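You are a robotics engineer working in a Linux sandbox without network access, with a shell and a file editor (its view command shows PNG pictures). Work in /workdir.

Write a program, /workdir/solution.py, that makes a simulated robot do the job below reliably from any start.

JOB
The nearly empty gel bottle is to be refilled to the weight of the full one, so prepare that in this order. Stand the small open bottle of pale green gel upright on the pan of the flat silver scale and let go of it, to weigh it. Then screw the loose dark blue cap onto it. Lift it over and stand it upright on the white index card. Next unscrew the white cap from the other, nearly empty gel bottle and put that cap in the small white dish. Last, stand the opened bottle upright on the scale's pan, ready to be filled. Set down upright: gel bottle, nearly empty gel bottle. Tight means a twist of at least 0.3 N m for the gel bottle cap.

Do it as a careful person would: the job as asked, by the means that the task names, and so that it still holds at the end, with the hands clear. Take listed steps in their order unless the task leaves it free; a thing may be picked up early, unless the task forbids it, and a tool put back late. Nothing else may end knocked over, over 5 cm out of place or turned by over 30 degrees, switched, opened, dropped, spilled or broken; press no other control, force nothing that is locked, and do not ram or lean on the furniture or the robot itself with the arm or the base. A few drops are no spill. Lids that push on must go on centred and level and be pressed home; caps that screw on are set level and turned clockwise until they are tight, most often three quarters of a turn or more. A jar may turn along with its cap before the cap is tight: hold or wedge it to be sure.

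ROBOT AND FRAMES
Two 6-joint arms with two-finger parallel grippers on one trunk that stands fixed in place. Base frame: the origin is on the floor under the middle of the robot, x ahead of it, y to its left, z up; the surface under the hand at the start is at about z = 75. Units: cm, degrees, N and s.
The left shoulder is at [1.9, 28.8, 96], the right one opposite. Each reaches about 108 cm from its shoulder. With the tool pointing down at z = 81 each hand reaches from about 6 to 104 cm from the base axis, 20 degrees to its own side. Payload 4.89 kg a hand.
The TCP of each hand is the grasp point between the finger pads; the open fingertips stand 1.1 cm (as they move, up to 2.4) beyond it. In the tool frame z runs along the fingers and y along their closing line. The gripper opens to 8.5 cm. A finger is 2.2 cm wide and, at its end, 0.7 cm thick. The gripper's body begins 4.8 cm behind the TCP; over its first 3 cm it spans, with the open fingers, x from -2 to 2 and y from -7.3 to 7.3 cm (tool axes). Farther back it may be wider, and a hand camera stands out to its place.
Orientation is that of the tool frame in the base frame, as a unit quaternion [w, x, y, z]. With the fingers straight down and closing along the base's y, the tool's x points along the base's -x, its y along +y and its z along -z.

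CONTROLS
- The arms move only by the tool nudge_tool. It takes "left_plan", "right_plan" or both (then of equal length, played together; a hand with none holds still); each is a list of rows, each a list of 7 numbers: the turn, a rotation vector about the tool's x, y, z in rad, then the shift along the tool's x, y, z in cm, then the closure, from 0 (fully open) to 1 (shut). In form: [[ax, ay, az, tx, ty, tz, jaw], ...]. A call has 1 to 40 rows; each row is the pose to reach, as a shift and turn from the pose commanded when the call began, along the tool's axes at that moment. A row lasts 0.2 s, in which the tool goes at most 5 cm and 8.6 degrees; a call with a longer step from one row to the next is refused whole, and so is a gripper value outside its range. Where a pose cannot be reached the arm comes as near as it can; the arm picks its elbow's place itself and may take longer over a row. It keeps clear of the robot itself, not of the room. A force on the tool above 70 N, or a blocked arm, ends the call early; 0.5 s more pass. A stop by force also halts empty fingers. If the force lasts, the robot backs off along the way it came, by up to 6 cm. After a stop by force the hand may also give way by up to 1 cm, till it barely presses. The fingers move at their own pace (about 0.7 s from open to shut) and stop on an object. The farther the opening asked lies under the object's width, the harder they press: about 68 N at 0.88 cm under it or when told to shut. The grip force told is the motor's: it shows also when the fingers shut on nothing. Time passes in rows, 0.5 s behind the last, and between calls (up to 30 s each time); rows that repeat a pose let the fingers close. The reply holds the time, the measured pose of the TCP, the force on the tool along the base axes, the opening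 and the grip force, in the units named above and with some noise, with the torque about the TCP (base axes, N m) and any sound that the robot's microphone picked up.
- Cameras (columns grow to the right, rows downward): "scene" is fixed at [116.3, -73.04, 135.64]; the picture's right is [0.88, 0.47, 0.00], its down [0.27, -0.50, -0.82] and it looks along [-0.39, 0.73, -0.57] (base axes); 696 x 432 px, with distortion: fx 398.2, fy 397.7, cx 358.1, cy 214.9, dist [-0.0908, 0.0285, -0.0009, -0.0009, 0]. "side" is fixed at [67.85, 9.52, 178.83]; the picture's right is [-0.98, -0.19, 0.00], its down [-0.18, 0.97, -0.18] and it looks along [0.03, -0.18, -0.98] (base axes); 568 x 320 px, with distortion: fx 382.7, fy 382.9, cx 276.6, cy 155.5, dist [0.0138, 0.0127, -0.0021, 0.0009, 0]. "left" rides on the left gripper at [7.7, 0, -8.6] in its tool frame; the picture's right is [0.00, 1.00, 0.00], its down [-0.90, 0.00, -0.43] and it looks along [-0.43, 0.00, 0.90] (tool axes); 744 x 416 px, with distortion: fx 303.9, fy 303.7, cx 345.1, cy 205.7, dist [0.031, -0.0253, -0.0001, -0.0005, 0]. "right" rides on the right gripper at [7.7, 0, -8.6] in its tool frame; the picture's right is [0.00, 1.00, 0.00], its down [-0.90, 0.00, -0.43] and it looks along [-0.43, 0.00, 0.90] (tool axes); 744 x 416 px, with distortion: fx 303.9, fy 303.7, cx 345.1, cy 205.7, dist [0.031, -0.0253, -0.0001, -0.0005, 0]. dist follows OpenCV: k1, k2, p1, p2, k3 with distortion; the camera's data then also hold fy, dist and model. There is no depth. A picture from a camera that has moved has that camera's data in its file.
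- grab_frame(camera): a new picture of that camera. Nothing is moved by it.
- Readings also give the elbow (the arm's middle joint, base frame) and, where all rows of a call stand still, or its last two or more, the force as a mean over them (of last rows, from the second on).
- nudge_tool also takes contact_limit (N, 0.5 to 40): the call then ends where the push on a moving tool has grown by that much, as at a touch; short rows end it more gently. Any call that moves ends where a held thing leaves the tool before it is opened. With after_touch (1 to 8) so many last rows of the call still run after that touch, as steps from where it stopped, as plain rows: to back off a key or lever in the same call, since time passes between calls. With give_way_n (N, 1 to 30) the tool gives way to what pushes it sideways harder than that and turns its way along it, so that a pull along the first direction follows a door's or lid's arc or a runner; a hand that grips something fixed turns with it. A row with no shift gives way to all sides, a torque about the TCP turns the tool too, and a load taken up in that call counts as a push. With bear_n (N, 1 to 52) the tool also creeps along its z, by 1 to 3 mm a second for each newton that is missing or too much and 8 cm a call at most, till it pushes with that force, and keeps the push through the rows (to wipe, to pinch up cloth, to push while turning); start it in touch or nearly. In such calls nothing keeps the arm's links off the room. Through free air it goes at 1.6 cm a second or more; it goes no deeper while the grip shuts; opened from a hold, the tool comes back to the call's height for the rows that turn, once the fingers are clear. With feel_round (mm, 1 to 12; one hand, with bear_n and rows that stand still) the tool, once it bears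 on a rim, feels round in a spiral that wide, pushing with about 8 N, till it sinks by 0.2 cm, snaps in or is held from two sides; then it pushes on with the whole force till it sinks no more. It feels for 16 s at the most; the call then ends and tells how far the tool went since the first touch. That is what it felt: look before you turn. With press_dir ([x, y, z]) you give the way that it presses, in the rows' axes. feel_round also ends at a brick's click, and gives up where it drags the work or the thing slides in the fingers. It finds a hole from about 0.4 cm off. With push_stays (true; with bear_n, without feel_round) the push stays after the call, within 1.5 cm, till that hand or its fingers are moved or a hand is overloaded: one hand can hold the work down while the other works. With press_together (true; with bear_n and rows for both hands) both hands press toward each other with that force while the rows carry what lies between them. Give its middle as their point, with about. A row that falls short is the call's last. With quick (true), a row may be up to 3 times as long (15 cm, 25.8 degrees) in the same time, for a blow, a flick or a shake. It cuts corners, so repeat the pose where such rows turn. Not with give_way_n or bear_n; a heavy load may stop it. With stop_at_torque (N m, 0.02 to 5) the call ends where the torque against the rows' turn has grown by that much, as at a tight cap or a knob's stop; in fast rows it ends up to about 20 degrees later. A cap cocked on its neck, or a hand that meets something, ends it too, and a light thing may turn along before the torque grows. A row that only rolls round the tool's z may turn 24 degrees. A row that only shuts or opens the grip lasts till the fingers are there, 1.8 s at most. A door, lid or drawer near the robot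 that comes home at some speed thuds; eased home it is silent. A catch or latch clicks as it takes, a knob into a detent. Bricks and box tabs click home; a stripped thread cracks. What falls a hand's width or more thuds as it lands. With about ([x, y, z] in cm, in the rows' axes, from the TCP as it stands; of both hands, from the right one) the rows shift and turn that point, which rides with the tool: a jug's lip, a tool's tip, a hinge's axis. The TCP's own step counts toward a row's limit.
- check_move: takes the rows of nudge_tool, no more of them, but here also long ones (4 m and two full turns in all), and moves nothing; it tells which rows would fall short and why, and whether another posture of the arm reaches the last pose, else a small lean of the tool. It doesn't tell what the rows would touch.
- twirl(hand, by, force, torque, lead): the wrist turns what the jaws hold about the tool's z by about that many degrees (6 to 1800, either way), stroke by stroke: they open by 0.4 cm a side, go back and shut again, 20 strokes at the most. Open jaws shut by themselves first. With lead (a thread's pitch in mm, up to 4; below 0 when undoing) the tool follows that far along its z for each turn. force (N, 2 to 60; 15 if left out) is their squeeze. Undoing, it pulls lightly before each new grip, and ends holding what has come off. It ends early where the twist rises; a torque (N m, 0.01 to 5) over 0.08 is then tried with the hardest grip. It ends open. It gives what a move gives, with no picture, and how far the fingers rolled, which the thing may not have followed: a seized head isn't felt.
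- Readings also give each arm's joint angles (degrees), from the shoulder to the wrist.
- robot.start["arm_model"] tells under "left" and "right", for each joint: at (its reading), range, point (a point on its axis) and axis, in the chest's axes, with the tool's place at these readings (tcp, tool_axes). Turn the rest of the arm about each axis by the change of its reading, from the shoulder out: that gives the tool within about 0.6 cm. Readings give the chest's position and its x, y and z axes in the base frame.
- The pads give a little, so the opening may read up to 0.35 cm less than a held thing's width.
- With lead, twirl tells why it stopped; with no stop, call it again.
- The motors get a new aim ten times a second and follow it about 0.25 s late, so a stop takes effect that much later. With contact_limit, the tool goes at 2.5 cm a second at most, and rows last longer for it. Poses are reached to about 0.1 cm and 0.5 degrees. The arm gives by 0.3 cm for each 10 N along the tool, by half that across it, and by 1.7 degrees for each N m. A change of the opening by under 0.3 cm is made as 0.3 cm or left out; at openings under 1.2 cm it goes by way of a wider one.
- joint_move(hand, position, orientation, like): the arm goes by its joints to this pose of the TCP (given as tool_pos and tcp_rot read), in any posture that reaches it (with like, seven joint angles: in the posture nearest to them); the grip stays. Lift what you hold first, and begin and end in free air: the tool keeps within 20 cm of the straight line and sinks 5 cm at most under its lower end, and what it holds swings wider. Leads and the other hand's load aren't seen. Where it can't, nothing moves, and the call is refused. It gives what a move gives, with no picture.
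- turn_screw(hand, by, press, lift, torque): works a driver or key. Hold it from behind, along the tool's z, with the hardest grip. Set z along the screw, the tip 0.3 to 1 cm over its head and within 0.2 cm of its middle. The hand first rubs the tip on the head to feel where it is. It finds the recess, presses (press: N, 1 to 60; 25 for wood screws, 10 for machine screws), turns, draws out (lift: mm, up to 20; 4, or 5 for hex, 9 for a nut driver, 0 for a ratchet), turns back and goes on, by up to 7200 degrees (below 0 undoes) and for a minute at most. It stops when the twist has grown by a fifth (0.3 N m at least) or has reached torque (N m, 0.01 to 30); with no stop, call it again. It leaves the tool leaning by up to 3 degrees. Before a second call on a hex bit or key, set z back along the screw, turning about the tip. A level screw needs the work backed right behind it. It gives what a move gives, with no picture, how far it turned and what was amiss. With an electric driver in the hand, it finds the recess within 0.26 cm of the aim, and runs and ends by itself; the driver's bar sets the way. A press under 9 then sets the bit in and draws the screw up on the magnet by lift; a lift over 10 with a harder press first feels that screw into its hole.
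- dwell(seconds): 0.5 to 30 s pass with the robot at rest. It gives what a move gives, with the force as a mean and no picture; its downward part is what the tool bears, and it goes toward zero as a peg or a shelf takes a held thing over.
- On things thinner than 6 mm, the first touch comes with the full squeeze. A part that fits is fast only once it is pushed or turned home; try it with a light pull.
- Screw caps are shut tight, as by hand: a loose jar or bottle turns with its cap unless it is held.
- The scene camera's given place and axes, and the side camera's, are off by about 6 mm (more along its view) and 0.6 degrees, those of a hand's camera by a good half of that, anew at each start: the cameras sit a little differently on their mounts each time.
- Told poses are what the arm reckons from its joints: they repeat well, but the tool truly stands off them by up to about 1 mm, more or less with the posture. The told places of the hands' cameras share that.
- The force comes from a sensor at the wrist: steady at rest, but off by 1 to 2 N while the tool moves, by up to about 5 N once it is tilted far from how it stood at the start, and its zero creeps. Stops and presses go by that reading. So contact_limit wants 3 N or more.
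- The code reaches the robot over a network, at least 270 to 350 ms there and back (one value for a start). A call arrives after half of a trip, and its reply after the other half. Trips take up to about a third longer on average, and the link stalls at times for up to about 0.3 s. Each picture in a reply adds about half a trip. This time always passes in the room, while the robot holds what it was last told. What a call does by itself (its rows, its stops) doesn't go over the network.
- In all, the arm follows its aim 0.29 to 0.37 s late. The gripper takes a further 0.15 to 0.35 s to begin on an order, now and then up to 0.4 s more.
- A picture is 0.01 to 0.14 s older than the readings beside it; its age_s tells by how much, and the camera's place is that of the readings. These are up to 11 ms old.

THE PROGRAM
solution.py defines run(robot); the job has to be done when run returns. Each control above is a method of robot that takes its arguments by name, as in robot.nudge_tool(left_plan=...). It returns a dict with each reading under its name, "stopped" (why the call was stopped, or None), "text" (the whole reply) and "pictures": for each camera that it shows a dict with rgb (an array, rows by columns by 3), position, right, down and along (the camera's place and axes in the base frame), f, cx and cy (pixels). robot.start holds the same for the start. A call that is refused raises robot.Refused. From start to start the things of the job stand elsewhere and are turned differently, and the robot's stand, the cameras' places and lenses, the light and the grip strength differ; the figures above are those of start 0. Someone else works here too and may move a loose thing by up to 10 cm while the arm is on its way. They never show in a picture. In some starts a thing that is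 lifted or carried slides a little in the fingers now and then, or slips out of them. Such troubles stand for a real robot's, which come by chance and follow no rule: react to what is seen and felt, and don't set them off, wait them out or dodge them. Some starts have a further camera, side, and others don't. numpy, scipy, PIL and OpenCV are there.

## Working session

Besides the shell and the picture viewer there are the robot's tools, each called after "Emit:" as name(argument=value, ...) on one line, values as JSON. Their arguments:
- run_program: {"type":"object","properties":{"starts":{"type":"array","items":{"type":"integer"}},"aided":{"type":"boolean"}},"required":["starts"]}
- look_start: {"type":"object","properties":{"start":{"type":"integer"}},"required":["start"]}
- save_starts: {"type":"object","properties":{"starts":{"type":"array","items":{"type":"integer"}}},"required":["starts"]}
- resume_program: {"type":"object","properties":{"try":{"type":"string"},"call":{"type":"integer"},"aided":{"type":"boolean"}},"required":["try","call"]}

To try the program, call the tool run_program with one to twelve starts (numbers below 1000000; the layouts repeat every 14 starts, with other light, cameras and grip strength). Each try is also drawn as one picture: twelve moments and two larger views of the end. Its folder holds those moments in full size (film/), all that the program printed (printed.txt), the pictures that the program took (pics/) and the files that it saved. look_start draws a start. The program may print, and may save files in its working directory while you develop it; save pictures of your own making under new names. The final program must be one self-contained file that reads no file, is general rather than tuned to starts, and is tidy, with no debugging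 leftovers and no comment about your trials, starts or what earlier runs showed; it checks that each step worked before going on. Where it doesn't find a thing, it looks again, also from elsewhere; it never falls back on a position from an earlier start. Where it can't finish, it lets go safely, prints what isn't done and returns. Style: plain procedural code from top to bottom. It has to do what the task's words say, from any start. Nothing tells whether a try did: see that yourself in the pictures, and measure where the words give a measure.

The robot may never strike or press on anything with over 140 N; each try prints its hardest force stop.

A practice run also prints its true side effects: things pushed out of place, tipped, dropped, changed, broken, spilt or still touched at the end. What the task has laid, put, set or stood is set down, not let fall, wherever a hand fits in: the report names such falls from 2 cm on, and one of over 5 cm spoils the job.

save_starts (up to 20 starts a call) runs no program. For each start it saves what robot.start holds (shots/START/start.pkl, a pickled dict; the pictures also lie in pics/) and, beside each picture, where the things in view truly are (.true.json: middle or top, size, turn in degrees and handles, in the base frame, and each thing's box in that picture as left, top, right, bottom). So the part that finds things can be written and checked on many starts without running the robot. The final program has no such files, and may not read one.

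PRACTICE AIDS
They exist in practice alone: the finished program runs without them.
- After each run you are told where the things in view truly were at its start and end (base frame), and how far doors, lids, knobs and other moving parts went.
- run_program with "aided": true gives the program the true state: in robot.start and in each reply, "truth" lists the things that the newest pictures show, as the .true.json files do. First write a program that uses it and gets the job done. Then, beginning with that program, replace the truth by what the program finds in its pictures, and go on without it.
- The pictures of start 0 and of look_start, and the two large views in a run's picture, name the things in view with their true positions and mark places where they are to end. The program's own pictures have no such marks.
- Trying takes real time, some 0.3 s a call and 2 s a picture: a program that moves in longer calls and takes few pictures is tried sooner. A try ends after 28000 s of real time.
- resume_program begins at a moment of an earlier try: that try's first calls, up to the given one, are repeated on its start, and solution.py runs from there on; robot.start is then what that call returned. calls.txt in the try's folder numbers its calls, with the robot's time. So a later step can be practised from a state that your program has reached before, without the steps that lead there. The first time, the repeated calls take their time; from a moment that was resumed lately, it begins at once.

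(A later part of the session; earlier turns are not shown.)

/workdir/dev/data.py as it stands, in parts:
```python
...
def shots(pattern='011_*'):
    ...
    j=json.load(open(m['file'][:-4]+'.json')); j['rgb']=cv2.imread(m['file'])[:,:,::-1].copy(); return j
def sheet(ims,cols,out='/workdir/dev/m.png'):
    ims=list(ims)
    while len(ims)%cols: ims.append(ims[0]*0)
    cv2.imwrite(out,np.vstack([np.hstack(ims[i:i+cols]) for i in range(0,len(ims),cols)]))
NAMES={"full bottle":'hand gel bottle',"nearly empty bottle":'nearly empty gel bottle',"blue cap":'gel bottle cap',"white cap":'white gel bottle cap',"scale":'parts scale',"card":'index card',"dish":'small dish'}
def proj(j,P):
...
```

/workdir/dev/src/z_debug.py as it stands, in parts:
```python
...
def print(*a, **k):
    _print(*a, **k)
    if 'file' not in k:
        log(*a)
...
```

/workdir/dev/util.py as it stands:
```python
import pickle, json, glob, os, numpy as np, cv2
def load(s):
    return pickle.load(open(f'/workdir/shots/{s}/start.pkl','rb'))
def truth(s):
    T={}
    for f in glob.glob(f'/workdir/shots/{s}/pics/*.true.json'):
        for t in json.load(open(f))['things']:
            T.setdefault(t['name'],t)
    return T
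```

```bash
cd /workdir && grep -H "TRUTH CHANGED" runs/*/log.txt | grep -v "^runs/01[789]\|^runs/02[0-3].* cap" | cut -c1-230; python3 - <<'E'
import sys; sys.path.insert(0,'/workdir/dev')
from data import *
import itertools
for run,ms in itertools.groupby(shots('0*'),key=lambda m:m['run']):
    last={}
    for m in ms:
        for n in ('index card','small dish','parts scale'):
            if n in m['fresh']:
                c=m['truth'][n]['centre']
                if n in last and np.linalg.norm(np.subtract(c,last[n][0]))>1.5: print(run,n,last[n],c,m['k'],round(m['clock']),m['stack'][-6:-2])
                last[n]=(c,m['k'],round(m['clock']))
E
```

```text
runs/011_start14/log.txt:[ 19   44] TRUTH CHANGED rechargeable battery [83.7, 51.5, 77.8] [83.7, 47.9, 77.8] 0 hands [ 49.97  42.03 107.96  -0.     0.  ] [72.24 16.49 84.87 29.91 -0.03]
runs/011_start14/log.txt:[ 19   44] TRUTH CHANGED rechargeable battery [83.7, 47.9, 77.8] [87.3, 47.9, 77.8] 0 hands [ 49.97  42.03 107.96  -0.     0.  ] [72.24 16.49 84.87 29.91 -0.03]
runs/011_start14/log.txt:[ 19   44] TRUTH CHANGED rechargeable battery [87.3, 47.9, 77.8] [83.7, 51.5, 77.8] 0 hands [ 49.97  42.03 107.96  -0.     0.  ] [72.24 16.49 84.87 29.91 -0.03]
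runs/011_start14/log.txt:[ 24   54] TRUTH CHANGED rechargeable battery [87.3, 51.5, 77.8] [83.7, 47.9, 77.8] 0 hands [ 49.97  42.03 107.96  -0.     0.  ] [ 75.57  14.54  91.05 -29.66   0.22]
runs/011_start14/log.txt:[ 24   54] TRUTH CHANGED rechargeable battery [83.7, 47.9, 77.8] [87.3, 47.9, 77.8] 0 hands [ 49.97  42.03 107.96  -0.     0.  ] [ 75.57  14.54  91.05 -29.66   0.22]
runs/011_start14/log.txt:[ 24   54] TRUTH CHANGED rechargeable battery [87.3, 47.9, 77.8] [83.7, 51.5, 77.8] 0 hands [ 49.97  42.03 107.96  -0.     0.  ] [ 75.57  14.54  91.05 -29.66   0.22]
runs/011_start14/log.txt:[ 24   54] TRUTH CHANGED rechargeable battery [83.7, 51.5, 77.8] [87.3, 51.5, 77.8] 0 hands [ 49.97  42.03 107.96  -0.     0.  ] [ 75.57  14.54  91.05 -29.66   0.22]
runs/011_start14/log.txt:[ 26   58] TRUTH CHANGED rechargeable battery [83.7, 51.5, 77.8] [83.7, 47.9, 77.8] 0 hands [ 49.96  42.03 107.96  -0.     0.  ] [ 67.48  18.17 100.69 -29.66   0.22]
runs/011_start14/log.txt:[ 26   58] TRUTH CHANGED rechargeable battery [83.7, 47.9, 77.8] [87.3, 47.9, 77.8] 0 hands [ 49.96  42.03 107.96  -0.     0.  ] [ 67.48  18.17 100.69 -29.66   0.22]
runs/011_start14/log.txt:[ 26   58] TRUTH CHANGED rechargeable battery [87.3, 47.9, 77.8] [83.7, 51.5, 77.8] 0 hands [ 49.96  42.03 107.96  -0.     0.  ] [ 67.48  18.17 100.69 -29.66   0.22]
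runs/011_start14/log.txt:[ 30   71] TRUTH CHANGED rechargeable battery [83.7, 51.5, 77.8] [83.7, 47.9, 77.8] 0 hands [72.15 15.61 89.51 28.24 -0.22] [ 50.   -45.   107.9   -0.12  -0.34]
runs/011_start14/log.txt:[ 30   71] TRUTH CHANGED rechargeable battery [83.7, 47.9, 77.8] [87.3, 47.9, 77.8] 0 hands [72.15 15.61 89.51 28.24 -0.22] [ 50.   -45.   107.9   -0.12  -0.34]
runs/011_start14/log.txt:[ 30   71] TRUTH CHANGED rechargeable battery [87.3, 47.9, 77.8] [83.7, 51.5, 77.8] 0 hands [72.15 15.61 89.51 28.24 -0.22] [ 50.   -45.   107.9   -0.12  -0.34]
runs/011_start14/log.txt:[173  549] TRUTH CHANGED rechargeable battery [83.7, 51.5, 77.8] [83.7, 47.9, 77.8] 0 hands [ 72.05  16.05  84.99 -14.93   0.05] [ 49.76 -44.83 107.96  -0.34   0.46]
runs/011_start14/log.txt:[173  549] TRUTH CHANGED rechargeable battery [83.7, 47.9, 77.8] [87.3, 47.9, 77.8] 0 hands [ 72.05  16.05  84.99 -14.93   0.05] [ 49.76 -44.83 107.96  -0.34   0.46]
runs/011_start14/log.txt:[173  549] TRUTH CHANGED rechargeable battery [87.3, 47.9, 77.8] [83.7, 51.5, 77.8] 0 hands [ 72.05  16.05  84.99 -14.93   0.05] [ 49.76 -44.83 107.96  -0.34   0.46]
runs/011_start14/log.txt:[178  558] TRUTH CHANGED rechargeable battery [87.3, 51.5, 77.8] [83.7, 47.9, 77.8] 0 hands [ 75.68  15.1   91.08 -14.93   0.26] [ 49.76 -44.84 107.96  -0.34   0.46]
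runs/011_start14/log.txt:[178  558] TRUTH CHANGED rechargeable battery [83.7, 47.9, 77.8] [87.3, 47.9, 77.8] 0 hands [ 75.68  15.1   91.08 -14.93   0.26] [ 49.76 -44.84 107.96  -0.34   0.46]
runs/011_start14/log.txt:[178  558] TRUTH CHANGED rechargeable battery [87.3, 47.9, 77.8] [83.7, 51.5, 77.8] 0 hands [ 75.68  15.1   91.08 -14.93   0.26] [ 49.76 -44.84 107.96  -0.34   0.46]
runs/011_start14/log.txt:[178  558] TRUTH CHANGED rechargeable battery [83.7, 51.5, 77.8] [87.3, 51.5, 77.8] 0 hands [ 75.68  15.1   91.08 -14.93   0.26] [ 49.76 -44.84 107.96  -0.34   0.46]
runs/011_start14/log.txt:[180  561] TRUTH CHANGED rechargeable battery [83.7, 51.5, 77.8] [83.7, 47.9, 77.8] 0 hands [ 66.94  17.04 100.71 -14.93  -0.11] [ 49.76 -44.82 107.96  -0.34   0.46]
runs/011_start14/log.txt:[180  561] TRUTH CHANGED rechargeable battery [83.7, 47.9, 77.8] [87.3, 47.9, 77.8] 0 hands [ 66.94  17.04 100.71 -14.93  -0.11] [ 49.76 -44.82 107.96  -0.34   0.46]
runs/011_start14/log.txt:[180  561] TRUTH CHANGED rechargeable battery [87.3, 47.9, 77.8] [83.7, 51.5, 77.8] 0 hands [ 66.94  17.04 100.71 -14.93  -0.11] [ 49.76 -44.82 107.96  -0.34   0.46]
runs/011_start15/log.txt:[ 10   22] TRUTH CHANGED rechargeable battery [83.7, 50.1, 77.8] [83.7, 42.9, 77.8] 0 hands [ 66.53  24.02 100.53   0.11  -0.  ] [ 49.92 -45.07 107.83  -0.23  -0.23]
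runs/011_start15/log.txt:[ 10   22] TRUTH CHANGED rechargeable battery [83.7, 42.9, 77.8] [87.3, 42.9, 77.8] 0 hands [ 66.53  24.02 100.53   0.11  -0.  ] [ 49.92 -45.07 107.83  -0.23  -0.23]
runs/011_start15/log.txt:[ 10   22] TRUTH CHANGED rechargeable battery [87.3, 42.9, 77.8] [83.7, 46.5, 77.8] 0 hands [ 66.53  24.02 100.53   0.11  -0.  ] [ 49.92 -45.07 107.83  -0.23  -0.23]
runs/011_start15/log.txt:[ 10   22] TRUTH CHANGED rechargeable battery [83.7, 46.5, 77.8] [87.3, 46.5, 77.8] 0 hands [ 66.53  24.02 100.53   0.11  -0.  ] [ 49.92 -45.07 107.83  -0.23  -0.23]
runs/011_start15/log.txt:[ 10   22] TRUTH CHANGED rechargeable battery [87.3, 46.5, 77.8] [83.7, 50.1, 77.8] 0 hands [ 66.53  24.02 100.53   0.11  -0.  ] [ 49.92 -45.07 107.83  -0.23  -0.23]
runs/011_start15/log.txt:[ 12   25] TRUTH CHANGED rechargeable battery [83.7, 46.5, 77.8] [83.7, 42.9, 77.8] 0 hands [78.19  7.09 91.04  0.11 -0.23] [ 49.92 -45.07 107.83  -0.23  -0.23]
runs/011_start15/log.txt:[ 12   25] TRUTH CHANGED rechargeable battery [83.7, 42.9, 77.8] [87.3, 42.9, 77.8] 0 hands [78.19  7.09 91.04  0.11 -0.23] [ 49.92 -45.07 107.83  -0.23  -0.23]
runs/011_start15/log.txt:[ 12   25] TRUTH CHANGED rechargeable battery [87.3, 42.9, 77.8] [83.7, 46.5, 77.8] 0 hands [78.19  7.09 91.04  0.11 -0.23] [ 49.92 -45.07 107.83  -0.23  -0.23]
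runs/011_start15/log.txt:[ 14   29] TRUTH CHANGED rechargeable battery [83.7, 46.5, 77.8] [83.7, 42.9, 77.8] 0 hands [74.45  7.36 89.53 43.79  0.04] [ 49.93 -45.06 107.83  -0.23  -0.23]
runs/011_start15/log.txt:[ 14   29] TRUTH CHANGED rechargeable battery [83.7, 42.9, 77.8] [87.3, 42.9, 77.8] 0 hands [74.45  7.36 89.53 43.79  0.04] [ 49.93 -45.06 107.83  -0.23  -0.23]
runs/011_start15/log.txt:[ 14   29] TRUTH CHANGED rechargeable battery [87.3, 42.9, 77.8] [83.7, 46.5, 77.8] 0 hands [74.45  7.36 89.53 43.79  0.04] [ 49.93 -45.06 107.83  -0.23  -0.23]
runs/011_start15/log.txt:[ 21   45] TRUTH CHANGED rechargeable battery [83.7, 50.1, 77.8] [83.7, 42.9, 77.8] 0 hands [71.76 24.32 84.94 -1.26 -0.  ] [ 49.93 -45.06 107.83  -0.23  -0.23]
runs/011_start15/log.txt:[ 21   45] TRUTH CHANGED rechargeable battery [83.7, 42.9, 77.8] [87.3, 42.9, 77.8] 0 hands [71.76 24.32 84.94 -1.26 -0.  ] [ 49.93 -45.06 107.83  -0.23  -0.23]
runs/011_start15/log.txt:[ 21   45] TRUTH CHANGED rechargeable battery [87.3, 42.9, 77.8] [83.7, 46.5, 77.8] 0 hands [71.76 24.32 84.94 -1.26 -0.  ] [ 49.93 -45.06 107.83  -0.23  -0.23]
runs/011_start15/log.txt:[ 21   45] TRUTH CHANGED rechargeable battery [83.7, 46.5, 77.8] [87.3, 46.5, 77.8] 0 hands [71.76 24.32 84.94 -1.26 -0.  ] [ 49.93 -45.06 107.83  -0.23  -0.23]
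runs/011_start15/log.txt:[ 21   45] TRUTH CHANGED rechargeable battery [87.3, 46.5, 77.8] [83.7, 50.1, 77.8] 0 hands [71.76 24.32 84.94 -1.26 -0.  ] [ 49.93 -45.06 107.83  -0.23  -0.23]
runs/011_start15/log.txt:[ 26   54] TRUTH CHANGED rechargeable battery [83.7, 50.1, 77.8] [83.7, 42.9, 77.8] 0 hands [75.52 24.24 91.07 -1.26 -0.  ] [ 49.93 -45.07 107.83  -0.23  -0.23]
runs/011_start15/log.txt:[ 26   54] TRUTH CHANGED rechargeable battery [83.7, 42.9, 77.8] [87.3, 42.9, 77.8] 0 hands [75.52 24.24 91.07 -1.26 -0.  ] [ 49.93 -45.07 107.83  -0.23  -0.23]
runs/011_start15/log.txt:[ 26   54] TRUTH CHANGED rechargeable battery [87.3, 42.9, 77.8] [83.7, 46.5, 77.8] 0 hands [75.52 24.24 91.07 -1.26 -0.  ] [ 49.93 -45.07 107.83  -0.23  -0.23]
runs/011_start15/log.txt:[ 26   54] TRUTH CHANGED rechargeable battery [83.7, 46.5, 77.8] [87.3, 46.5, 77.8] 0 hands [75.52 24.24 91.07 -1.26 -0.  ] [ 49.93 -45.07 107.83  -0.23  -0.23]
runs/011_start15/log.txt:[ 26   54] TRUTH CHANGED rechargeable battery [87.3, 46.5, 77.8] [83.7, 50.1, 77.8] 0 hands [75.52 24.24 91.07 -1.26 -0.  ] [ 49.93 -45.07 107.83  -0.23  -0.23]
runs/011_start15/log.txt:[ 28   57] TRUTH CHANGED rechargeable battery [83.7, 50.1, 77.8] [83.7, 42.9, 77.8] 0 hands [ 66.42  24.37 100.7   -1.26   0.11] [ 49.92 -45.06 107.83  -0.23  -0.23]
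runs/011_start15/log.txt:[ 28   57] TRUTH CHANGED rechargeable battery [83.7, 42.9, 77.8] [87.3, 42.9, 77.8] 0 hands [ 66.42  24.37 100.7   -1.26   0.11] [ 49.92 -45.06 107.83  -0.23  -0.23]
runs/011_start15/log.txt:[ 28   57] TRUTH CHANGED rechargeable battery [87.3, 42.9, 77.8] [83.7, 46.5, 77.8] 0 hands [ 66.42  24.37 100.7   -1.26   0.11] [ 49.92 -45.06 107.83  -0.23  -0.23]
runs/011_start15/log.txt:[ 28   57] TRUTH CHANGED rechargeable battery [83.7, 46.5, 77.8] [87.3, 46.5, 77.8] 0 hands [ 66.42  24.37 100.7   -1.26   0.11] [ 49.92 -45.06 107.83  -0.23  -0.23]
runs/011_start15/log.txt:[ 28   57] TRUTH CHANGED rechargeable battery [87.3, 46.5, 77.8] [83.7, 50.1, 77.8] 0 hands [ 66.42  24.37 100.7   -1.26   0.11] [ 49.92 -45.06 107.83  -0.23  -0.23]
runs/011_start15/log.txt:[ 31   62] TRUTH CHANGED rechargeable battery [83.7, 50.1, 77.8] [83.7, 42.9, 77.8] 0 hands [71.49 24.73 89.46 -4.93  0.13] [ 49.92 -45.07 107.83  -0.23  -0.23]
runs/011_start15/log.txt:[ 31   62] TRUTH CHANGED rechargeable battery [83.7, 42.9, 77.8] [87.3, 42.9, 77.8] 0 hands [71.49 24.73 89.46 -4.93  0.13] [ 49.92 -45.07 107.83  -0.23  -0.23]
runs/011_start15/log.txt:[ 31   62] TRUTH CHANGED rechargeable battery [87.3, 42.9, 77.8] [83.7, 46.5, 77.8] 0 hands [71.49 24.73 89.46 -4.93  0.13] [ 49.92 -45.07 107.83  -0.23  -0.23]
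runs/011_start15/log.txt:[ 31   62] TRUTH CHANGED rechargeable battery [83.7, 46.5, 77.8] [87.3, 46.5, 77.8] 0 hands [71.49 24.73 89.46 -4.93  0.13] [ 49.92 -45.07 107.83  -0.23  -0.23]
runs/011_start15/log.txt:[ 31   62] TRUTH CHANGED rechargeable battery [87.3, 46.5, 77.8] [83.7, 50.1, 77.8] 0 hands [71.49 24.73 89.46 -4.93  0.13] [ 49.92 -45.07 107.83  -0.23  -0.23]
runs/011_start15/log.txt:[ 43   94] TRUTH CHANGED rechargeable battery [83.7, 46.5, 77.8] [83.7, 42.9, 77.8] 0 hands [ 50.2   42.   107.98  -0.23   0.11] [66.01  6.96 89.54 59.75 -0.1 ]
runs/011_start15/log.txt:[ 43   94] TRUTH CHANGED rechargeable battery [83.7, 42.9, 77.8] [87.3, 42.9, 77.8] 0 hands [ 50.2   42.   107.98  -0.23   0.11] [66.01  6.96 89.54 59.75 -0.1 ]
runs/011_start15/log.txt:[ 43   94] TRUTH CHANGED rechargeable battery [87.3, 42.9, 77.8] [83.7, 46.5, 77.8] 0 hands [ 50.2   42.   107.98  -0.23   0.11] [66.01  6.96 89.54 59.75 -0.1 ]
runs/011_start15/log.txt:[ 54  123] TRUTH CHANGED rechargeable battery [83.7, 46.5, 77.8] [83.7, 42.9, 77.8] 0 hands [ 65.35   7.31  89.46 149.89 -77.8 ] [ 50.06 -45.08 108.01   0.34   0.34]
runs/011_start15/log.txt:[ 54  123] TRUTH CHANGED rechargeable battery [83.7, 42.9, 77.8] [87.3, 42.9, 77.8] 0 hands [ 65.35   7.31  89.46 149.89 -77.8 ] [ 50.06 -45.08 108.01   0.34   0.34]
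runs/011_start15/log.txt:[ 54  123] TRUTH CHANGED rechargeable battery [87.3, 42.9, 77.8] [83.7, 46.5, 77.8] 0 hands [ 65.35   7.31  89.46 149.89 -77.8 ] [ 50.06 -45.08 108.01   0.34   0.34]
runs/011_start15/log.txt:[ 95  266] TRUTH CHANGED rechargeable battery [83.7, 46.5, 77.8] [83.7, 42.9, 77.8] 0 hands [ 49.99  41.96 108.09   0.     0.23] [ 66.12   6.92  89.42 -29.66   0.11]
runs/011_start15/log.txt:[ 95  266] TRUTH CHANGED rechargeable battery [83.7, 42.9, 77.8] [87.3, 42.9, 77.8] 0 hands [ 49.99  41.96 108.09   0.     0.23] [ 66.12   6.92  89.42 -29.66   0.11]
runs/011_start15/log.txt:[ 95  266] TRUTH CHANGED rechargeable battery [87.3, 42.9, 77.8] [83.7, 46.5, 77.8] 0 hands [ 49.99  41.96 108.09   0.     0.23] [ 66.12   6.92  89.42 -29.66   0.11]
runs/011_start15/log.txt:[156  472] TRUTH CHANGED rechargeable battery [83.7, 46.5, 77.8] [83.7, 42.9, 77.8] 0 hands [ 50.    42.   108.03   0.12   0.23] [68.62  7.03 89.57 -0.   15.06]
runs/011_start15/log.txt:[156  472] TRUTH CHANGED rechargeable battery [83.7, 42.9, 77.8] [87.3, 42.9, 77.8] 0 hands [ 50.    42.   108.03   0.12   0.23] [68.62  7.03 89.57 -0.   15.06]
runs/011_start15/log.txt:[156  472] TRUTH CHANGED rechargeable battery [87.3, 42.9, 77.8] [83.7, 46.5, 77.8] 0 hands [ 50.    42.   108.03   0.12   0.23] [68.62  7.03 89.57 -0.   15.06]
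runs/011_start15/log.txt:[177  530] TRUTH CHANGED rechargeable battery [83.7, 50.1, 77.8] [83.7, 42.9, 77.8] 0 hands [71.87 24.37 85.01 -7.68 -0.24] [ 50.01 -44.95 108.22  -0.     0.11]
runs/011_start15/log.txt:[177  530] TRUTH CHANGED rechargeable battery [83.7, 42.9, 77.8] [87.3, 42.9, 77.8] 0 hands [71.87 24.37 85.01 -7.68 -0.24] [ 50.01 -44.95 108.22  -0.     0.11]
runs/011_start15/log.txt:[177  530] TRUTH CHANGED rechargeable battery [87.3, 42.9, 77.8] [83.7, 46.5, 77.8] 0 hands [71.87 24.37 85.01 -7.68 -0.24] [ 50.01 -44.95 108.22  -0.     0.11]
runs/011_start15/log.txt:[177  530] TRUTH CHANGED rechargeable battery [83.7, 46.5, 77.8] [87.3, 46.5, 77.8] 0 hands [71.87 24.37 85.01 -7.68 -0.24] [ 50.01 -44.95 108.22  -0.     0.11]
runs/011_start15/log.txt:[177  530] TRUTH CHANGED rechargeable battery [87.3, 46.5, 77.8] [83.7, 50.1, 77.8] 0 hands [71.87 24.37 85.01 -7.68 -0.24] [ 50.01 -44.95 108.22  -0.     0.11]
runs/011_start15/log.txt:[182  538] TRUTH CHANGED rechargeable battery [87.3, 46.5, 77.8] [83.7, 42.9, 77.8] 0 hands [75.52 23.89 91.08 -7.68  0.11] [ 50.   -44.95 108.23  -0.     0.11]
runs/011_start15/log.txt:[182  538] TRUTH CHANGED rechargeable battery [83.7, 42.9, 77.8] [87.3, 42.9, 77.8] 0 hands [75.52 23.89 91.08 -7.68  0.11] [ 50.   -44.95 108.23  -0.     0.11]
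runs/011_start15/log.txt:[182  538] TRUTH CHANGED rechargeable battery [87.3, 42.9, 77.8] [83.7, 46.5, 77.8] 0 hands [75.52 23.89 91.08 -7.68  0.11] [ 50.   -44.95 108.23  -0.     0.11]
runs/011_start15/log.txt:[182  538] TRUTH CHANGED rechargeable battery [83.7, 46.5, 77.8] [87.3, 46.5, 77.8] 0 hands [75.52 23.89 91.08 -7.68  0.11] [ 50.   -44.95 108.23  -0.     0.11]
runs/011_start15/log.txt:[184  541] TRUTH CHANGED rechargeable battery [87.3, 46.5, 77.8] [83.7, 42.9, 77.8] 0 hands [ 66.57  24.91 100.71  -7.68   0.23] [ 50.   -44.94 108.22  -0.     0.11]
runs/011_start15/log.txt:[184  541] TRUTH CHANGED rechargeable battery [83.7, 42.9, 77.8] [87.3, 42.9, 77.8] 0 hands [ 66.57  24.91 100.71  -7.68   0.23] [ 50.   -44.94 108.22  -0.     0.11]
runs/011_start15/log.txt:[184  541] TRUTH CHANGED rechargeable battery [87.3, 42.9, 77.8] [83.7, 46.5, 77.8] 0 hands [ 66.57  24.91 100.71  -7.68   0.23] [ 50.   -44.94 108.22  -0.     0.11]
runs/011_start15/log.txt:[184  541] TRUTH CHANGED rechargeable battery [83.7, 46.5, 77.8] [87.3, 46.5, 77.8] 0 hands [ 66.57  24.91 100.71  -7.68   0.23] [ 50.   -44.94 108.22  -0.     0.11]
runs/011_start17/log.txt:[ 10   22] TRUTH CHANGED rechargeable battery [83.7, 55.1, 77.8] [83.7, 47.9, 77.8] 0 hands [ 66.45  31.57 100.54  -0.11   0.11] [ 50.06 -45.04 107.87   0.34   0.34]
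< truncated lines 81-577 >
... 41.99 107.95  -0.11   0.  ] [ 60.01   0.04 108.03  -0.     0.  ]
runs/011_start26/log.txt:[  5   11] TRUTH CHANGED rechargeable battery [78.7, 45.1, 77.8] [78.7, 37.9, 77.8] 0 hands [ 50.    41.99 107.95  -0.11   0.  ] [ 60.01   0.04 108.03  -0.     0.  ]
runs/011_start26/log.txt:[  5   11] TRUTH CHANGED rechargeable battery [78.7, 37.9, 77.8] [82.3, 41.5, 77.8] 0 hands [ 50.    41.99 107.95  -0.11   0.  ] [ 60.01   0.04 108.03  -0.     0.  ]
runs/011_start26/log.txt:[  7   15] TRUTH CHANGED rechargeable battery [78.7, 37.9, 77.8] [78.7, 41.5, 77.8] 0 hands [ 50.    41.98 107.95  -0.11   0.  ] [ 66.     4.01 107.95  49.95  -0.36]
runs/011_start26/log.txt:[  7   15] TRUTH CHANGED rechargeable battery [78.7, 41.5, 77.8] [78.7, 45.1, 77.8] 0 hands [ 50.    41.98 107.95  -0.11   0.  ] [ 66.     4.01 107.95  49.95  -0.36]
runs/011_start26/log.txt:[  7   15] TRUTH CHANGED rechargeable battery [78.7, 45.1, 77.8] [78.7, 37.9, 77.8] 0 hands [ 50.    41.98 107.95  -0.11   0.  ] [ 66.     4.01 107.95  49.95  -0.36]
runs/011_start26/log.txt:[  9   18] TRUTH CHANGED rechargeable battery [78.7, 45.1, 77.8] [78.7, 37.9, 77.8] 0 hands [ 49.99  41.99 107.95  -0.11   0.  ] [ 66.54  12.38 100.69  50.05   0.16]
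runs/011_start26/log.txt:[  9   18] TRUTH CHANGED rechargeable battery [78.7, 37.9, 77.8] [82.3, 37.9, 77.8] 0 hands [ 49.99  41.99 107.95  -0.11   0.  ] [ 66.54  12.38 100.69  50.05   0.16]
runs/011_start26/log.txt:[  9   18] TRUTH CHANGED rechargeable battery [82.3, 37.9, 77.8] [78.7, 41.5, 77.8] 0 hands [ 49.99  41.99 107.95  -0.11   0.  ] [ 66.54  12.38 100.69  50.05   0.16]
runs/011_start26/log.txt:[  9   18] TRUTH CHANGED rechargeable battery [78.7, 41.5, 77.8] [82.3, 41.5, 77.8] 0 hands [ 49.99  41.99 107.95  -0.11   0.  ] [ 66.54  12.38 100.69  50.05   0.16]
runs/011_start26/log.txt:[  9   18] TRUTH CHANGED rechargeable battery [82.3, 41.5, 77.8] [78.7, 45.1, 77.8] 0 hands [ 49.99  41.99 107.95  -0.11   0.  ] [ 66.54  12.38 100.69  50.05   0.16]
runs/011_start26/log.txt:[ 11   22] TRUTH CHANGED rechargeable battery [78.7, 45.1, 77.8] [78.7, 41.5, 77.8] 0 hands [ 50.    41.97 107.94  -0.11   0.  ] [73.81 -6.12 91.09 50.06  0.46]
runs/011_start26/log.txt:[ 11   22] TRUTH CHANGED rechargeable battery [78.7, 41.5, 77.8] [78.7, 45.1, 77.8] 0 hands [ 50.    41.97 107.94  -0.11   0.  ] [73.81 -6.12 91.09 50.06  0.46]
runs/011_start26/log.txt:[ 13   28] TRUTH CHANGED rechargeable battery [78.7, 45.1, 77.8] [78.7, 41.5, 77.8] 0 hands [ 50.    41.98 107.95  -0.11   0.  ] [ 71.22  -9.15  89.49 -67.16   0.03]
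runs/011_start26/log.txt:[ 13   28] TRUTH CHANGED rechargeable battery [78.7, 41.5, 77.8] [78.7, 45.1, 77.8] 0 hands [ 50.    41.98 107.95  -0.11   0.  ] [ 71.22  -9.15  89.49 -67.16   0.03]
runs/011_start26/log.txt:[ 18   44] TRUTH CHANGED rechargeable battery [82.3, 45.1, 77.8] [78.7, 37.9, 77.8] 0 hands [ 50.    41.98 107.94  -0.11   0.  ] [70.42 14.96 84.85 30.27 -0.14]
runs/011_start26/log.txt:[ 18   44] TRUTH CHANGED rechargeable battery [78.7, 37.9, 77.8] [82.3, 37.9, 77.8] 0 hands [ 50.    41.98 107.94  -0.11   0.  ] [70.42 14.96 84.85 30.27 -0.14]
runs/011_start26/log.txt:[ 18   44] TRUTH CHANGED rechargeable battery [82.3, 37.9, 77.8] [78.7, 41.5, 77.8] 0 hands [ 50.    41.98 107.94  -0.11   0.  ] [70.42 14.96 84.85 30.27 -0.14]
runs/011_start26/log.txt:[ 18   44] TRUTH CHANGED rechargeable battery [78.7, 41.5, 77.8] [82.3, 41.5, 77.8] 0 hands [ 50.    41.98 107.94  -0.11   0.  ] [70.42 14.96 84.85 30.27 -0.14]
runs/011_start26/log.txt:[ 18   44] TRUTH CHANGED rechargeable battery [82.3, 41.5, 77.8] [78.7, 45.1, 77.8] 0 hands [ 50.    41.98 107.94  -0.11   0.  ] [70.42 14.96 84.85 30.27 -0.14]
runs/011_start26/log.txt:[ 18   44] TRUTH CHANGED rechargeable battery [78.7, 45.1, 77.8] [82.3, 45.1, 77.8] 0 hands [ 50.    41.98 107.94  -0.11   0.  ] [70.42 14.96 84.85 30.27 -0.14]
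runs/011_start26/log.txt:[ 23   53] TRUTH CHANGED rechargeable battery [82.3, 45.1, 77.8] [78.7, 37.9, 77.8] 0 hands [ 50.    41.98 107.95  -0.11   0.  ] [74.09 16.   91.06 15.29  0.03]
runs/011_start26/log.txt:[ 23   53] TRUTH CHANGED rechargeable battery [78.7, 37.9, 77.8] [82.3, 37.9, 77.8] 0 hands [ 50.    41.98 107.95  -0.11   0.  ] [74.09 16.   91.06 15.29  0.03]
runs/011_start26/log.txt:[ 23   53] TRUTH CHANGED rechargeable battery [82.3, 37.9, 77.8] [78.7, 41.5, 77.8] 0 hands [ 50.    41.98 107.95  -0.11   0.  ] [74.09 16.   91.06 15.29  0.03]
runs/011_start26/log.txt:[ 23   53] TRUTH CHANGED rechargeable battery [78.7, 41.5, 77.8] [82.3, 41.5, 77.8] 0 hands [ 50.    41.98 107.95  -0.11   0.  ] [74.09 16.   91.06 15.29  0.03]
runs/011_start26/log.txt:[ 23   53] TRUTH CHANGED rechargeable battery [82.3, 41.5, 77.8] [78.7, 45.1, 77.8] 0 hands [ 50.    41.98 107.95  -0.11   0.  ] [74.09 16.   91.06 15.29  0.03]
runs/011_start26/log.txt:[ 23   53] TRUTH CHANGED rechargeable battery [78.7, 45.1, 77.8] [82.3, 45.1, 77.8] 0 hands [ 50.    41.98 107.95  -0.11   0.  ] [74.09 16.   91.06 15.29  0.03]
runs/011_start26/log.txt:[ 25   56] TRUTH CHANGED rechargeable battery [82.3, 45.1, 77.8] [78.7, 37.9, 77.8] 0 hands [ 50.    41.97 107.94  -0.11   0.  ] [ 65.37  13.98 100.63  15.4    0.03]
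runs/011_start26/log.txt:[ 25   56] TRUTH CHANGED rechargeable battery [78.7, 37.9, 77.8] [82.3, 37.9, 77.8] 0 hands [ 50.    41.97 107.94  -0.11   0.  ] [ 65.37  13.98 100.63  15.4    0.03]
runs/011_start26/log.txt:[ 25   56] TRUTH CHANGED rechargeable battery [82.3, 37.9, 77.8] [78.7, 41.5, 77.8] 0 hands [ 50.    41.97 107.94  -0.11   0.  ] [ 65.37  13.98 100.63  15.4    0.03]
runs/011_start26/log.txt:[ 25   56] TRUTH CHANGED rechargeable battery [78.7, 41.5, 77.8] [82.3, 41.5, 77.8] 0 hands [ 50.    41.97 107.94  -0.11   0.  ] [ 65.37  13.98 100.63  15.4    0.03]
runs/011_start26/log.txt:[ 25   56] TRUTH CHANGED rechargeable battery [82.3, 41.5, 77.8] [78.7, 45.1, 77.8] 0 hands [ 50.    41.97 107.94  -0.11   0.  ] [ 65.37  13.98 100.63  15.4    0.03]
runs/011_start26/log.txt:[ 29   70] TRUTH CHANGED rechargeable battery [78.7, 45.1, 77.8] [78.7, 37.9, 77.8] 0 hands [70.24 15.15 89.5  35.53 -0.25] [ 50.06 -44.95 108.15   0.    -0.11]
runs/011_start26/log.txt:[ 29   70] TRUTH CHANGED rechargeable battery [78.7, 37.9, 77.8] [82.3, 37.9, 77.8] 0 hands [70.24 15.15 89.5  35.53 -0.25] [ 50.06 -44.95 108.15   0.    -0.11]
runs/011_start26/log.txt:[ 29   70] TRUTH CHANGED rechargeable battery [82.3, 37.9, 77.8] [78.7, 41.5, 77.8] 0 hands [70.24 15.15 89.5  35.53 -0.25] [ 50.06 -44.95 108.15   0.    -0.11]
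runs/011_start26/log.txt:[ 29   70] TRUTH CHANGED rechargeable battery [78.7, 41.5, 77.8] [82.3, 41.5, 77.8] 0 hands [70.24 15.15 89.5  35.53 -0.25] [ 50.06 -44.95 108.15   0.    -0.11]
runs/011_start26/log.txt:[ 29   70] TRUTH CHANGED rechargeable battery [82.3, 41.5, 77.8] [78.7, 45.1, 77.8] 0 hands [70.24 15.15 89.5  35.53 -0.25] [ 50.06 -44.95 108.15   0.    -0.11]
runs/011_start26/log.txt:[ 39  101] TRUTH CHANGED rechargeable battery [78.7, 37.9, 77.8] [78.7, 41.5, 77.8] 0 hands [ 50.08  41.93 108.09   0.     0.11] [68.92 -2.95 89.55 59.84  0.26]
runs/011_start26/log.txt:[ 39  101] TRUTH CHANGED rechargeable battery [78.7, 41.5, 77.8] [78.7, 45.1, 77.8] 0 hands [ 50.08  41.93 108.09   0.     0.11] [68.92 -2.95 89.55 59.84  0.26]
runs/011_start26/log.txt:[ 39  101] TRUTH CHANGED rechargeable battery [78.7, 45.1, 77.8] [78.7, 37.9, 77.8] 0 hands [ 50.08  41.93 108.09   0.     0.11] [68.92 -2.95 89.55 59.84  0.26]
runs/011_start26/log.txt:[ 50  131] TRUTH CHANGED rechargeable battery [82.3, 37.9, 77.8] [78.7, 37.9, 77.8] 0 hands [ 68.37  -2.53  89.37 150.1  -78.01] [ 49.89 -44.95 107.97  -0.11   0.11]
runs/011_start26/log.txt:[ 50  131] TRUTH CHANGED rechargeable battery [78.7, 37.9, 77.8] [82.3, 37.9, 77.8] 0 hands [ 68.37  -2.53  89.37 150.1  -78.01] [ 49.89 -44.95 107.97  -0.11   0.11]
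runs/011_start26/log.txt:[ 88  258] TRUTH CHANGED rechargeable battery [82.3, 37.9, 77.8] [78.7, 41.5, 77.8] 0 hands [ 49.95  41.97 108.05  -0.11  -0.  ] [ 52.05 -23.6  100.52  -0.23  -0.34]
runs/011_start26/log.txt:[ 88  258] TRUTH CHANGED rechargeable battery [78.7, 41.5, 77.8] [78.7, 45.1, 77.8] 0 hands [ 49.95  41.97 108.05  -0.11  -0.  ] [ 52.05 -23.6  100.52  -0.23  -0.34]
runs/011_start26/log.txt:[ 88  258] TRUTH CHANGED rechargeable battery [78.7, 45.1, 77.8] [78.7, 37.9, 77.8] 0 hands [ 49.95  41.97 108.05  -0.11  -0.  ] [ 52.05 -23.6  100.52  -0.23  -0.34]
runs/011_start26/log.txt:[ 88  258] TRUTH CHANGED rechargeable battery [78.7, 37.9, 77.8] [82.3, 41.5, 77.8] 0 hands [ 49.95  41.97 108.05  -0.11  -0.  ] [ 52.05 -23.6  100.52  -0.23  -0.34]
runs/011_start26/log.txt:[ 88  258] TRUTH CHANGED rechargeable battery [82.3, 41.5, 77.8] [82.3, 45.1, 77.8] 0 hands [ 49.95  41.97 108.05  -0.11  -0.  ] [ 52.05 -23.6  100.52  -0.23  -0.34]
runs/011_start26/log.txt:[ 90  262] TRUTH CHANGED rechargeable battery [78.7, 37.9, 77.8] [78.7, 41.5, 77.8] 0 hands [ 49.96  41.97 108.05  -0.11  -0.  ] [ 68.86  -3.    89.63 -29.91   0.33]
runs/011_start26/log.txt:[ 90  262] TRUTH CHANGED rechargeable battery [78.7, 41.5, 77.8] [78.7, 45.1, 77.8] 0 hands [ 49.96  41.97 108.05  -0.11  -0.  ] [ 68.86  -3.    89.63 -29.91   0.33]
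runs/011_start26/log.txt:[ 90  262] TRUTH CHANGED rechargeable battery [78.7, 45.1, 77.8] [78.7, 37.9, 77.8] 0 hands [ 49.96  41.97 108.05  -0.11  -0.  ] [ 68.86  -3.    89.63 -29.91   0.33]
runs/011_start26/log.txt:[ 96  278] TRUTH CHANGED rechargeable battery [78.7, 37.9, 77.8] [78.7, 41.5, 77.8] 0 hands [ 49.96  41.96 108.05  -0.11  -0.  ] [ 55.57 -23.29  83.23   7.45  -0.33]
runs/011_start26/log.txt:[ 96  278] TRUTH CHANGED rechargeable battery [78.7, 41.5, 77.8] [78.7, 45.1, 77.8] 0 hands [ 49.96  41.96 108.05  -0.11  -0.  ] [ 55.57 -23.29  83.23   7.45  -0.33]
runs/011_start26/log.txt:[ 96  278] TRUTH CHANGED rechargeable battery [78.7, 45.1, 77.8] [78.7, 37.9, 77.8] 0 hands [ 49.96  41.96 108.05  -0.11  -0.  ] [ 55.57 -23.29  83.23   7.45  -0.33]
runs/011_start26/log.txt:[101  286] TRUTH CHANGED rechargeable battery [78.7, 37.9, 77.8] [78.7, 41.5, 77.8] 0 hands [ 49.96  41.97 108.05  -0.11  -0.  ] [ 59.23 -22.73  91.07   7.45  -0.21]
runs/011_start26/log.txt:[101  286] TRUTH CHANGED rechargeable battery [78.7, 41.5, 77.8] [78.7, 45.1, 77.8] 0 hands [ 49.96  41.97 108.05  -0.11  -0.  ] [ 59.23 -22.73  91.07   7.45  -0.21]
runs/011_start26/log.txt:[101  286] TRUTH CHANGED rechargeable battery [78.7, 45.1, 77.8] [78.7, 37.9, 77.8] 0 hands [ 49.96  41.97 108.05  -0.11  -0.  ] [ 59.23 -22.73  91.07   7.45  -0.21]
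runs/011_start26/log.txt:[103  290] TRUTH CHANGED rechargeable battery [82.3, 45.1, 77.8] [78.7, 41.5, 77.8] 0 hands [ 49.96  41.96 108.05  -0.11  -0.  ] [ 52.1  -23.68 100.57   7.45   0.33]
runs/011_start26/log.txt:[103  290] TRUTH CHANGED rechargeable battery [78.7, 41.5, 77.8] [78.7, 45.1, 77.8] 0 hands [ 49.96  41.96 108.05  -0.11  -0.  ] [ 52.1  -23.68 100.57   7.45   0.33]
runs/011_start26/log.txt:[103  290] TRUTH CHANGED rechargeable battery [78.7, 45.1, 77.8] [78.7, 37.9, 77.8] 0 hands [ 49.96  41.96 108.05  -0.11  -0.  ] [ 52.1  -23.68 100.57   7.45   0.33]
runs/011_start26/log.txt:[103  290] TRUTH CHANGED rechargeable battery [78.7, 37.9, 77.8] [82.3, 41.5, 77.8] 0 hands [ 49.96  41.96 108.05  -0.11  -0.  ] [ 52.1  -23.68 100.57   7.45   0.33]
runs/011_start26/log.txt:[103  290] TRUTH CHANGED rechargeable battery [82.3, 41.5, 77.8] [82.3, 45.1, 77.8] 0 hands [ 49.96  41.96 108.05  -0.11  -0.  ] [ 52.1  -23.68 100.57   7.45   0.33]
runs/011_start26/log.txt:[161  482] TRUTH CHANGED rechargeable battery [78.7, 45.1, 77.8] [78.7, 37.9, 77.8] 0 hands [ 49.95  41.93 108.09  -0.    -0.11] [70.44 15.15 84.9  30.13 -0.19]
runs/011_start26/log.txt:[161  482] TRUTH CHANGED rechargeable battery [78.7, 37.9, 77.8] [82.3, 37.9, 77.8] 0 hands [ 49.95  41.93 108.09  -0.    -0.11] [70.44 15.15 84.9  30.13 -0.19]
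runs/011_start26/log.txt:[161  482] TRUTH CHANGED rechargeable battery [82.3, 37.9, 77.8] [78.7, 41.5, 77.8] 0 hands [ 49.95  41.93 108.09  -0.    -0.11] [70.44 15.15 84.9  30.13 -0.19]
runs/011_start26/log.txt:[161  482] TRUTH CHANGED rechargeable battery [78.7, 41.5, 77.8] [82.3, 41.5, 77.8] 0 hands [ 49.95  41.93 108.09  -0.    -0.11] [70.44 15.15 84.9  30.13 -0.19]
runs/011_start26/log.txt:[161  482] TRUTH CHANGED rechargeable battery [82.3, 41.5, 77.8] [78.7, 45.1, 77.8] 0 hands [ 49.95  41.93 108.09  -0.    -0.11] [70.44 15.15 84.9  30.13 -0.19]
runs/011_start26/log.txt:[166  491] TRUTH CHANGED rechargeable battery [78.7, 45.1, 77.8] [78.7, 37.9, 77.8] 0 hands [ 49.95  41.93 108.09  -0.    -0.11] [74.07 16.11 90.98 15.06  0.03]
runs/011_start26/log.txt:[166  491] TRUTH CHANGED rechargeable battery [78.7, 37.9, 77.8] [82.3, 37.9, 77.8] 0 hands [ 49.95  41.93 108.09  -0.    -0.11] [74.07 16.11 90.98 15.06  0.03]
runs/011_start26/log.txt:[166  491] TRUTH CHANGED rechargeable battery [82.3, 37.9, 77.8] [78.7, 41.5, 77.8] 0 hands [ 49.95  41.93 108.09  -0.    -0.11] [74.07 16.11 90.98 15.06  0.03]
runs/011_start26/log.txt:[166  491] TRUTH CHANGED rechargeable battery [78.7, 41.5, 77.8] [82.3, 41.5, 77.8] 0 hands [ 49.95  41.93 108.09  -0.    -0.11] [74.07 16.11 90.98 15.06  0.03]
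runs/011_start26/log.txt:[166  491] TRUTH CHANGED rechargeable battery [82.3, 41.5, 77.8] [78.7, 45.1, 77.8] 0 hands [ 49.95  41.93 108.09  -0.    -0.11] [74.07 16.11 90.98 15.06  0.03]
runs/011_start26/log.txt:[166  491] TRUTH CHANGED rechargeable battery [78.7, 45.1, 77.8] [82.3, 45.1, 77.8] 0 hands [ 49.95  41.93 108.09  -0.    -0.11] [74.07 16.11 90.98 15.06  0.03]
runs/011_start26/log.txt:[168  494] TRUTH CHANGED rechargeable battery [78.7, 45.1, 77.8] [78.7, 37.9, 77.8] 0 hands [ 49.94  41.92 108.09  -0.    -0.11] [ 65.46  14.35 100.72  15.06   0.03]
runs/011_start26/log.txt:[168  494] TRUTH CHANGED rechargeable battery [78.7, 37.9, 77.8] [82.3, 37.9, 77.8] 0 hands [ 49.94  41.92 108.09  -0.    -0.11] [ 65.46  14.35 100.72  15.06   0.03]
runs/011_start26/log.txt:[168  494] TRUTH CHANGED rechargeable battery [82.3, 37.9, 77.8] [78.7, 41.5, 77.8] 0 hands [ 49.94  41.92 108.09  -0.    -0.11] [ 65.46  14.35 100.72  15.06   0.03]
runs/011_start26/log.txt:[168  494] TRUTH CHANGED rechargeable battery [78.7, 41.5, 77.8] [82.3, 41.5, 77.8] 0 hands [ 49.94  41.92 108.09  -0.    -0.11] [ 65.46  14.35 100.72  15.06   0.03]
runs/011_start26/log.txt:[168  494] TRUTH CHANGED rechargeable battery [82.3, 41.5, 77.8] [78.7, 45.1, 77.8] 0 hands [ 49.94  41.92 108.09  -0.    -0.11] [ 65.46  14.35 100.72  15.06   0.03]
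011_start23 index card ([74.0, -27.3, 75.1], 15, 251) [73.3, -32.6, 75.1] 16 267 ['carry', 'deliver', 'is_still_there', 'glance']
011_start23 index card ([73.3, -32.6, 75.1], 16, 267) [73.1, -37.5, 75.1] 17 276 ['<lambda>', 'put_onto', 'inspect', 'glance']
012_start38 small dish ([91.1, -7.4, 76.3], 13, 154) [99.0, -9.6, 76.3] 14 273 ['put_onto', 'carry', 'inspect', 'glance']
021_start57 index card ([76.1, -5.0, 75.1], 16, 222) [83.9, -8.5, 75.1] 17 294 ['screw_on_blue_cap', 'stand_up', 'inspect', 'glance']
```

```bash
cd /workdir && export OMP_NUM_THREADS=1 OPENBLAS_NUM_THREADS=1; python3 dev/mock.py 6 406 2>&1 | cut -c1-170 | tail -32; sed -n 9,21p dev/mock.py; sed -n 94,111p dev/mock.py
```

```text
[ 341] pinch 3.7997722241211123
[ 367] holder 2.500346184990729 50 [0.0, 0.0, 0.0]
[ 427] twirl -1100 [60.0, -4.0, 86.1] 2.3 {'stopped': 'it has come off its thread and is still held', 'fingers rolled': -570.0}
[ 430] DONE unscrew the white cap
[ 441] set down white cap [74.  -4.  75.7] surface 75.0
[ 469] MOVED dish [  88.    -3.8 -140.3   75. ] [  78.1   -3.4 -142.    75. ]
[ 474] carry nearly empty bottle None right [ 60.   -4.   79.9 330.    0. ] [ 60.   -4.   79.9 382.5   0. ]
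[ 494] set down nearly empty bottle [60. -4. 75.] surface 75.0
Setback: the dish is out of reach.
[ 500] carry nearly empty bottle None right [60.2 -4.2 79.9 24.1  0. ] [60.  -4.  79.9 24.1  0. ]
[ 515] set down nearly empty bottle [60. -4. 75.] surface 75.0
Setback: the dish is out of reach.
[ 521] carry nearly empty bottle None right [60.2 -4.2 79.9 16.3  0. ] [60.  -4.  79.9 23.8  0. ]
[ 536] set down nearly empty bottle [60. -4. 75.] surface 75.0
Setback: the dish is out of reach.
[ 542] carry nearly empty bottle None right [60.4 -4.2 79.9 28.4  0. ] [60.  -4.  79.9 28.4  0. ]
[ 556] set down nearly empty bottle [60. -4. 75.] surface 75.0
Setback: the dish is out of reach.
[ 562] carry nearly empty bottle None right [59.8 -4.3 79.9 32.4  0. ] [60.  -4.  79.9 24.9  0. ]
[ 577] set down nearly empty bottle [60. -4. 75.] surface 75.0
Setback: the dish is out of reach.
[ 583] carry nearly empty bottle None right [60.3 -4.2 79.9 23.4  0. ] [60.  -4.  79.9 23.4  0. ]
[ 598] set down nearly empty bottle [60. -4. 75.] surface 75.0
Setback: the dish is out of reach.
[ 604] carry nearly empty bottle None right [60.1 -4.1 79.9 20.   0. ] [60.  -4.  79.9 20.   0. ]
[ 618] set down nearly empty bottle [60. -4. 75.] surface 75.0
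Setback: the dish is out of reach.
[ 624] carry nearly empty bottle None right [60.1 -4.3 79.9 28.7  0. ] [60.  -4.  79.9 28.7  0. ]
[ 639] set down nearly empty bottle [60. -4. 75.] surface 75.0
Setback: the dish is out of reach.
Not done: put the white cap in the dish; stand the opened bottle on the scale.
6 406 t=647 calls=232 pics=40 high=12 carries=0 [ 0.3  3.9 29.5] ['(moved dish)', 'hit right dish'] []
    def __init__(s, start, S, seed, trouble):
        s.S = S; s.rng = np.random.default_rng(seed); s.start = {k: v for k, v in load(start).items() if k != 'pictures'}
        T = truth(start); s.obj = {}
        T.setdefault('gel bottle cap', dict(centre={4: (87, -21), 7: (87, -11), 8: (87, -16)}.get(start, (77, -11)), yaw=0, foot_top_z=[75]))
        for k, n in S.NAMES.items():
            t = T[n]; s.obj[k] = np.array([*t['centre'][:2], t['yaw'] + (90 if k == S.SCALE else 0), t['foot_top_z'][0]], float)
        s.washer = T.get('large steel washer')
        s.on = {S.WHITE: S.EMPTY}; s.clock = 0; s.calls = 0; s.pics = 0; s.notes = []; s.grip = {}; s.high = 0
        s.p = {h: np.array(s.start[h + '_tool_pos'], float) for h in S.SIDE}
        s.R = {h: R.from_quat(np.roll(s.start[h + '_tcp_rot'], -1)).as_matrix() for h in S.SIDE}
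        s.w = {h: 8.5 for h in S.SIDE}; s.f = {h: 0 for h in S.SIDE}; s.flip = False; s.force = np.zeros(3)
        s.move = (s.rng.choice([S.FULL, S.EMPTY, S.BLUE, S.CARD, S.DISH]), s.rng.uniform(12, 28)) if trouble else None
        s.start['truth'] = s.truth()
    def nudge_tool(s, left_plan=None, right_plan=None, contact_limit=None, bear_n=None, feel_round=None, **k):
        h = 'left' if left_plan else 'right'; rows = np.array(left_plan or right_plan); p0, R0 = s.p[h].copy(), s.R[h].copy(); S = s.S
        if len(rows) > 40: raise s.Refused('rows')
        full = np.r_[np.zeros((1, 7)), rows]; d = np.diff(full, axis=0)
        if np.linalg.norm(d[:, 3:6], axis=1).max() > 5 or np.degrees(np.linalg.norm(d[:, :3], axis=1).max()) > 8.6 or not (0 <= rows[:, 6].min() and rows[:, 6].max() <= 1): raise s.Refused('step')
        if feel_round:
            o = s.obj[s.grip[h][0]]; b = s.obj[S.FULL]; s.p[h] += np.r_[b[:2] - o[:2], b[3] + 8 - o[3]]; s.sync(); s.clock += 8; return s.reply('felt')
        s.jaws(h, 8.5 * (1 - rows[0, 6])); s.force = np.zeros(3)
        for row in rows:
            s.p[h] = p0 + R0 @ row[3:6]; s.R[h] = R0 @ R.from_rotvec(row[:3]).as_matrix(); s.clock += 0.2; s.sync(); s.check(h)
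            if h in s.grip and s.grip[h][0] not in s.on:
                k = s.grip[h][0]; under = s.surface(k) - s.obj[k][3]
                if -under > 3.5: s.high += 0.2
                if under > 0.02 and contact_limit:
                    s.p[h][2] += under; s.sync(); return s.reply('the push rose as much as was asked')
                if k == S.BLUE and 0.3 < under < 1 and not contact_limit: s.force = -20 * np.r_[s.obj[k][:2] - s.obj[S.FULL][:2], 0]
                elif under > 0.3: s.notes.append(f'press {k}')
        return s.reply()
```

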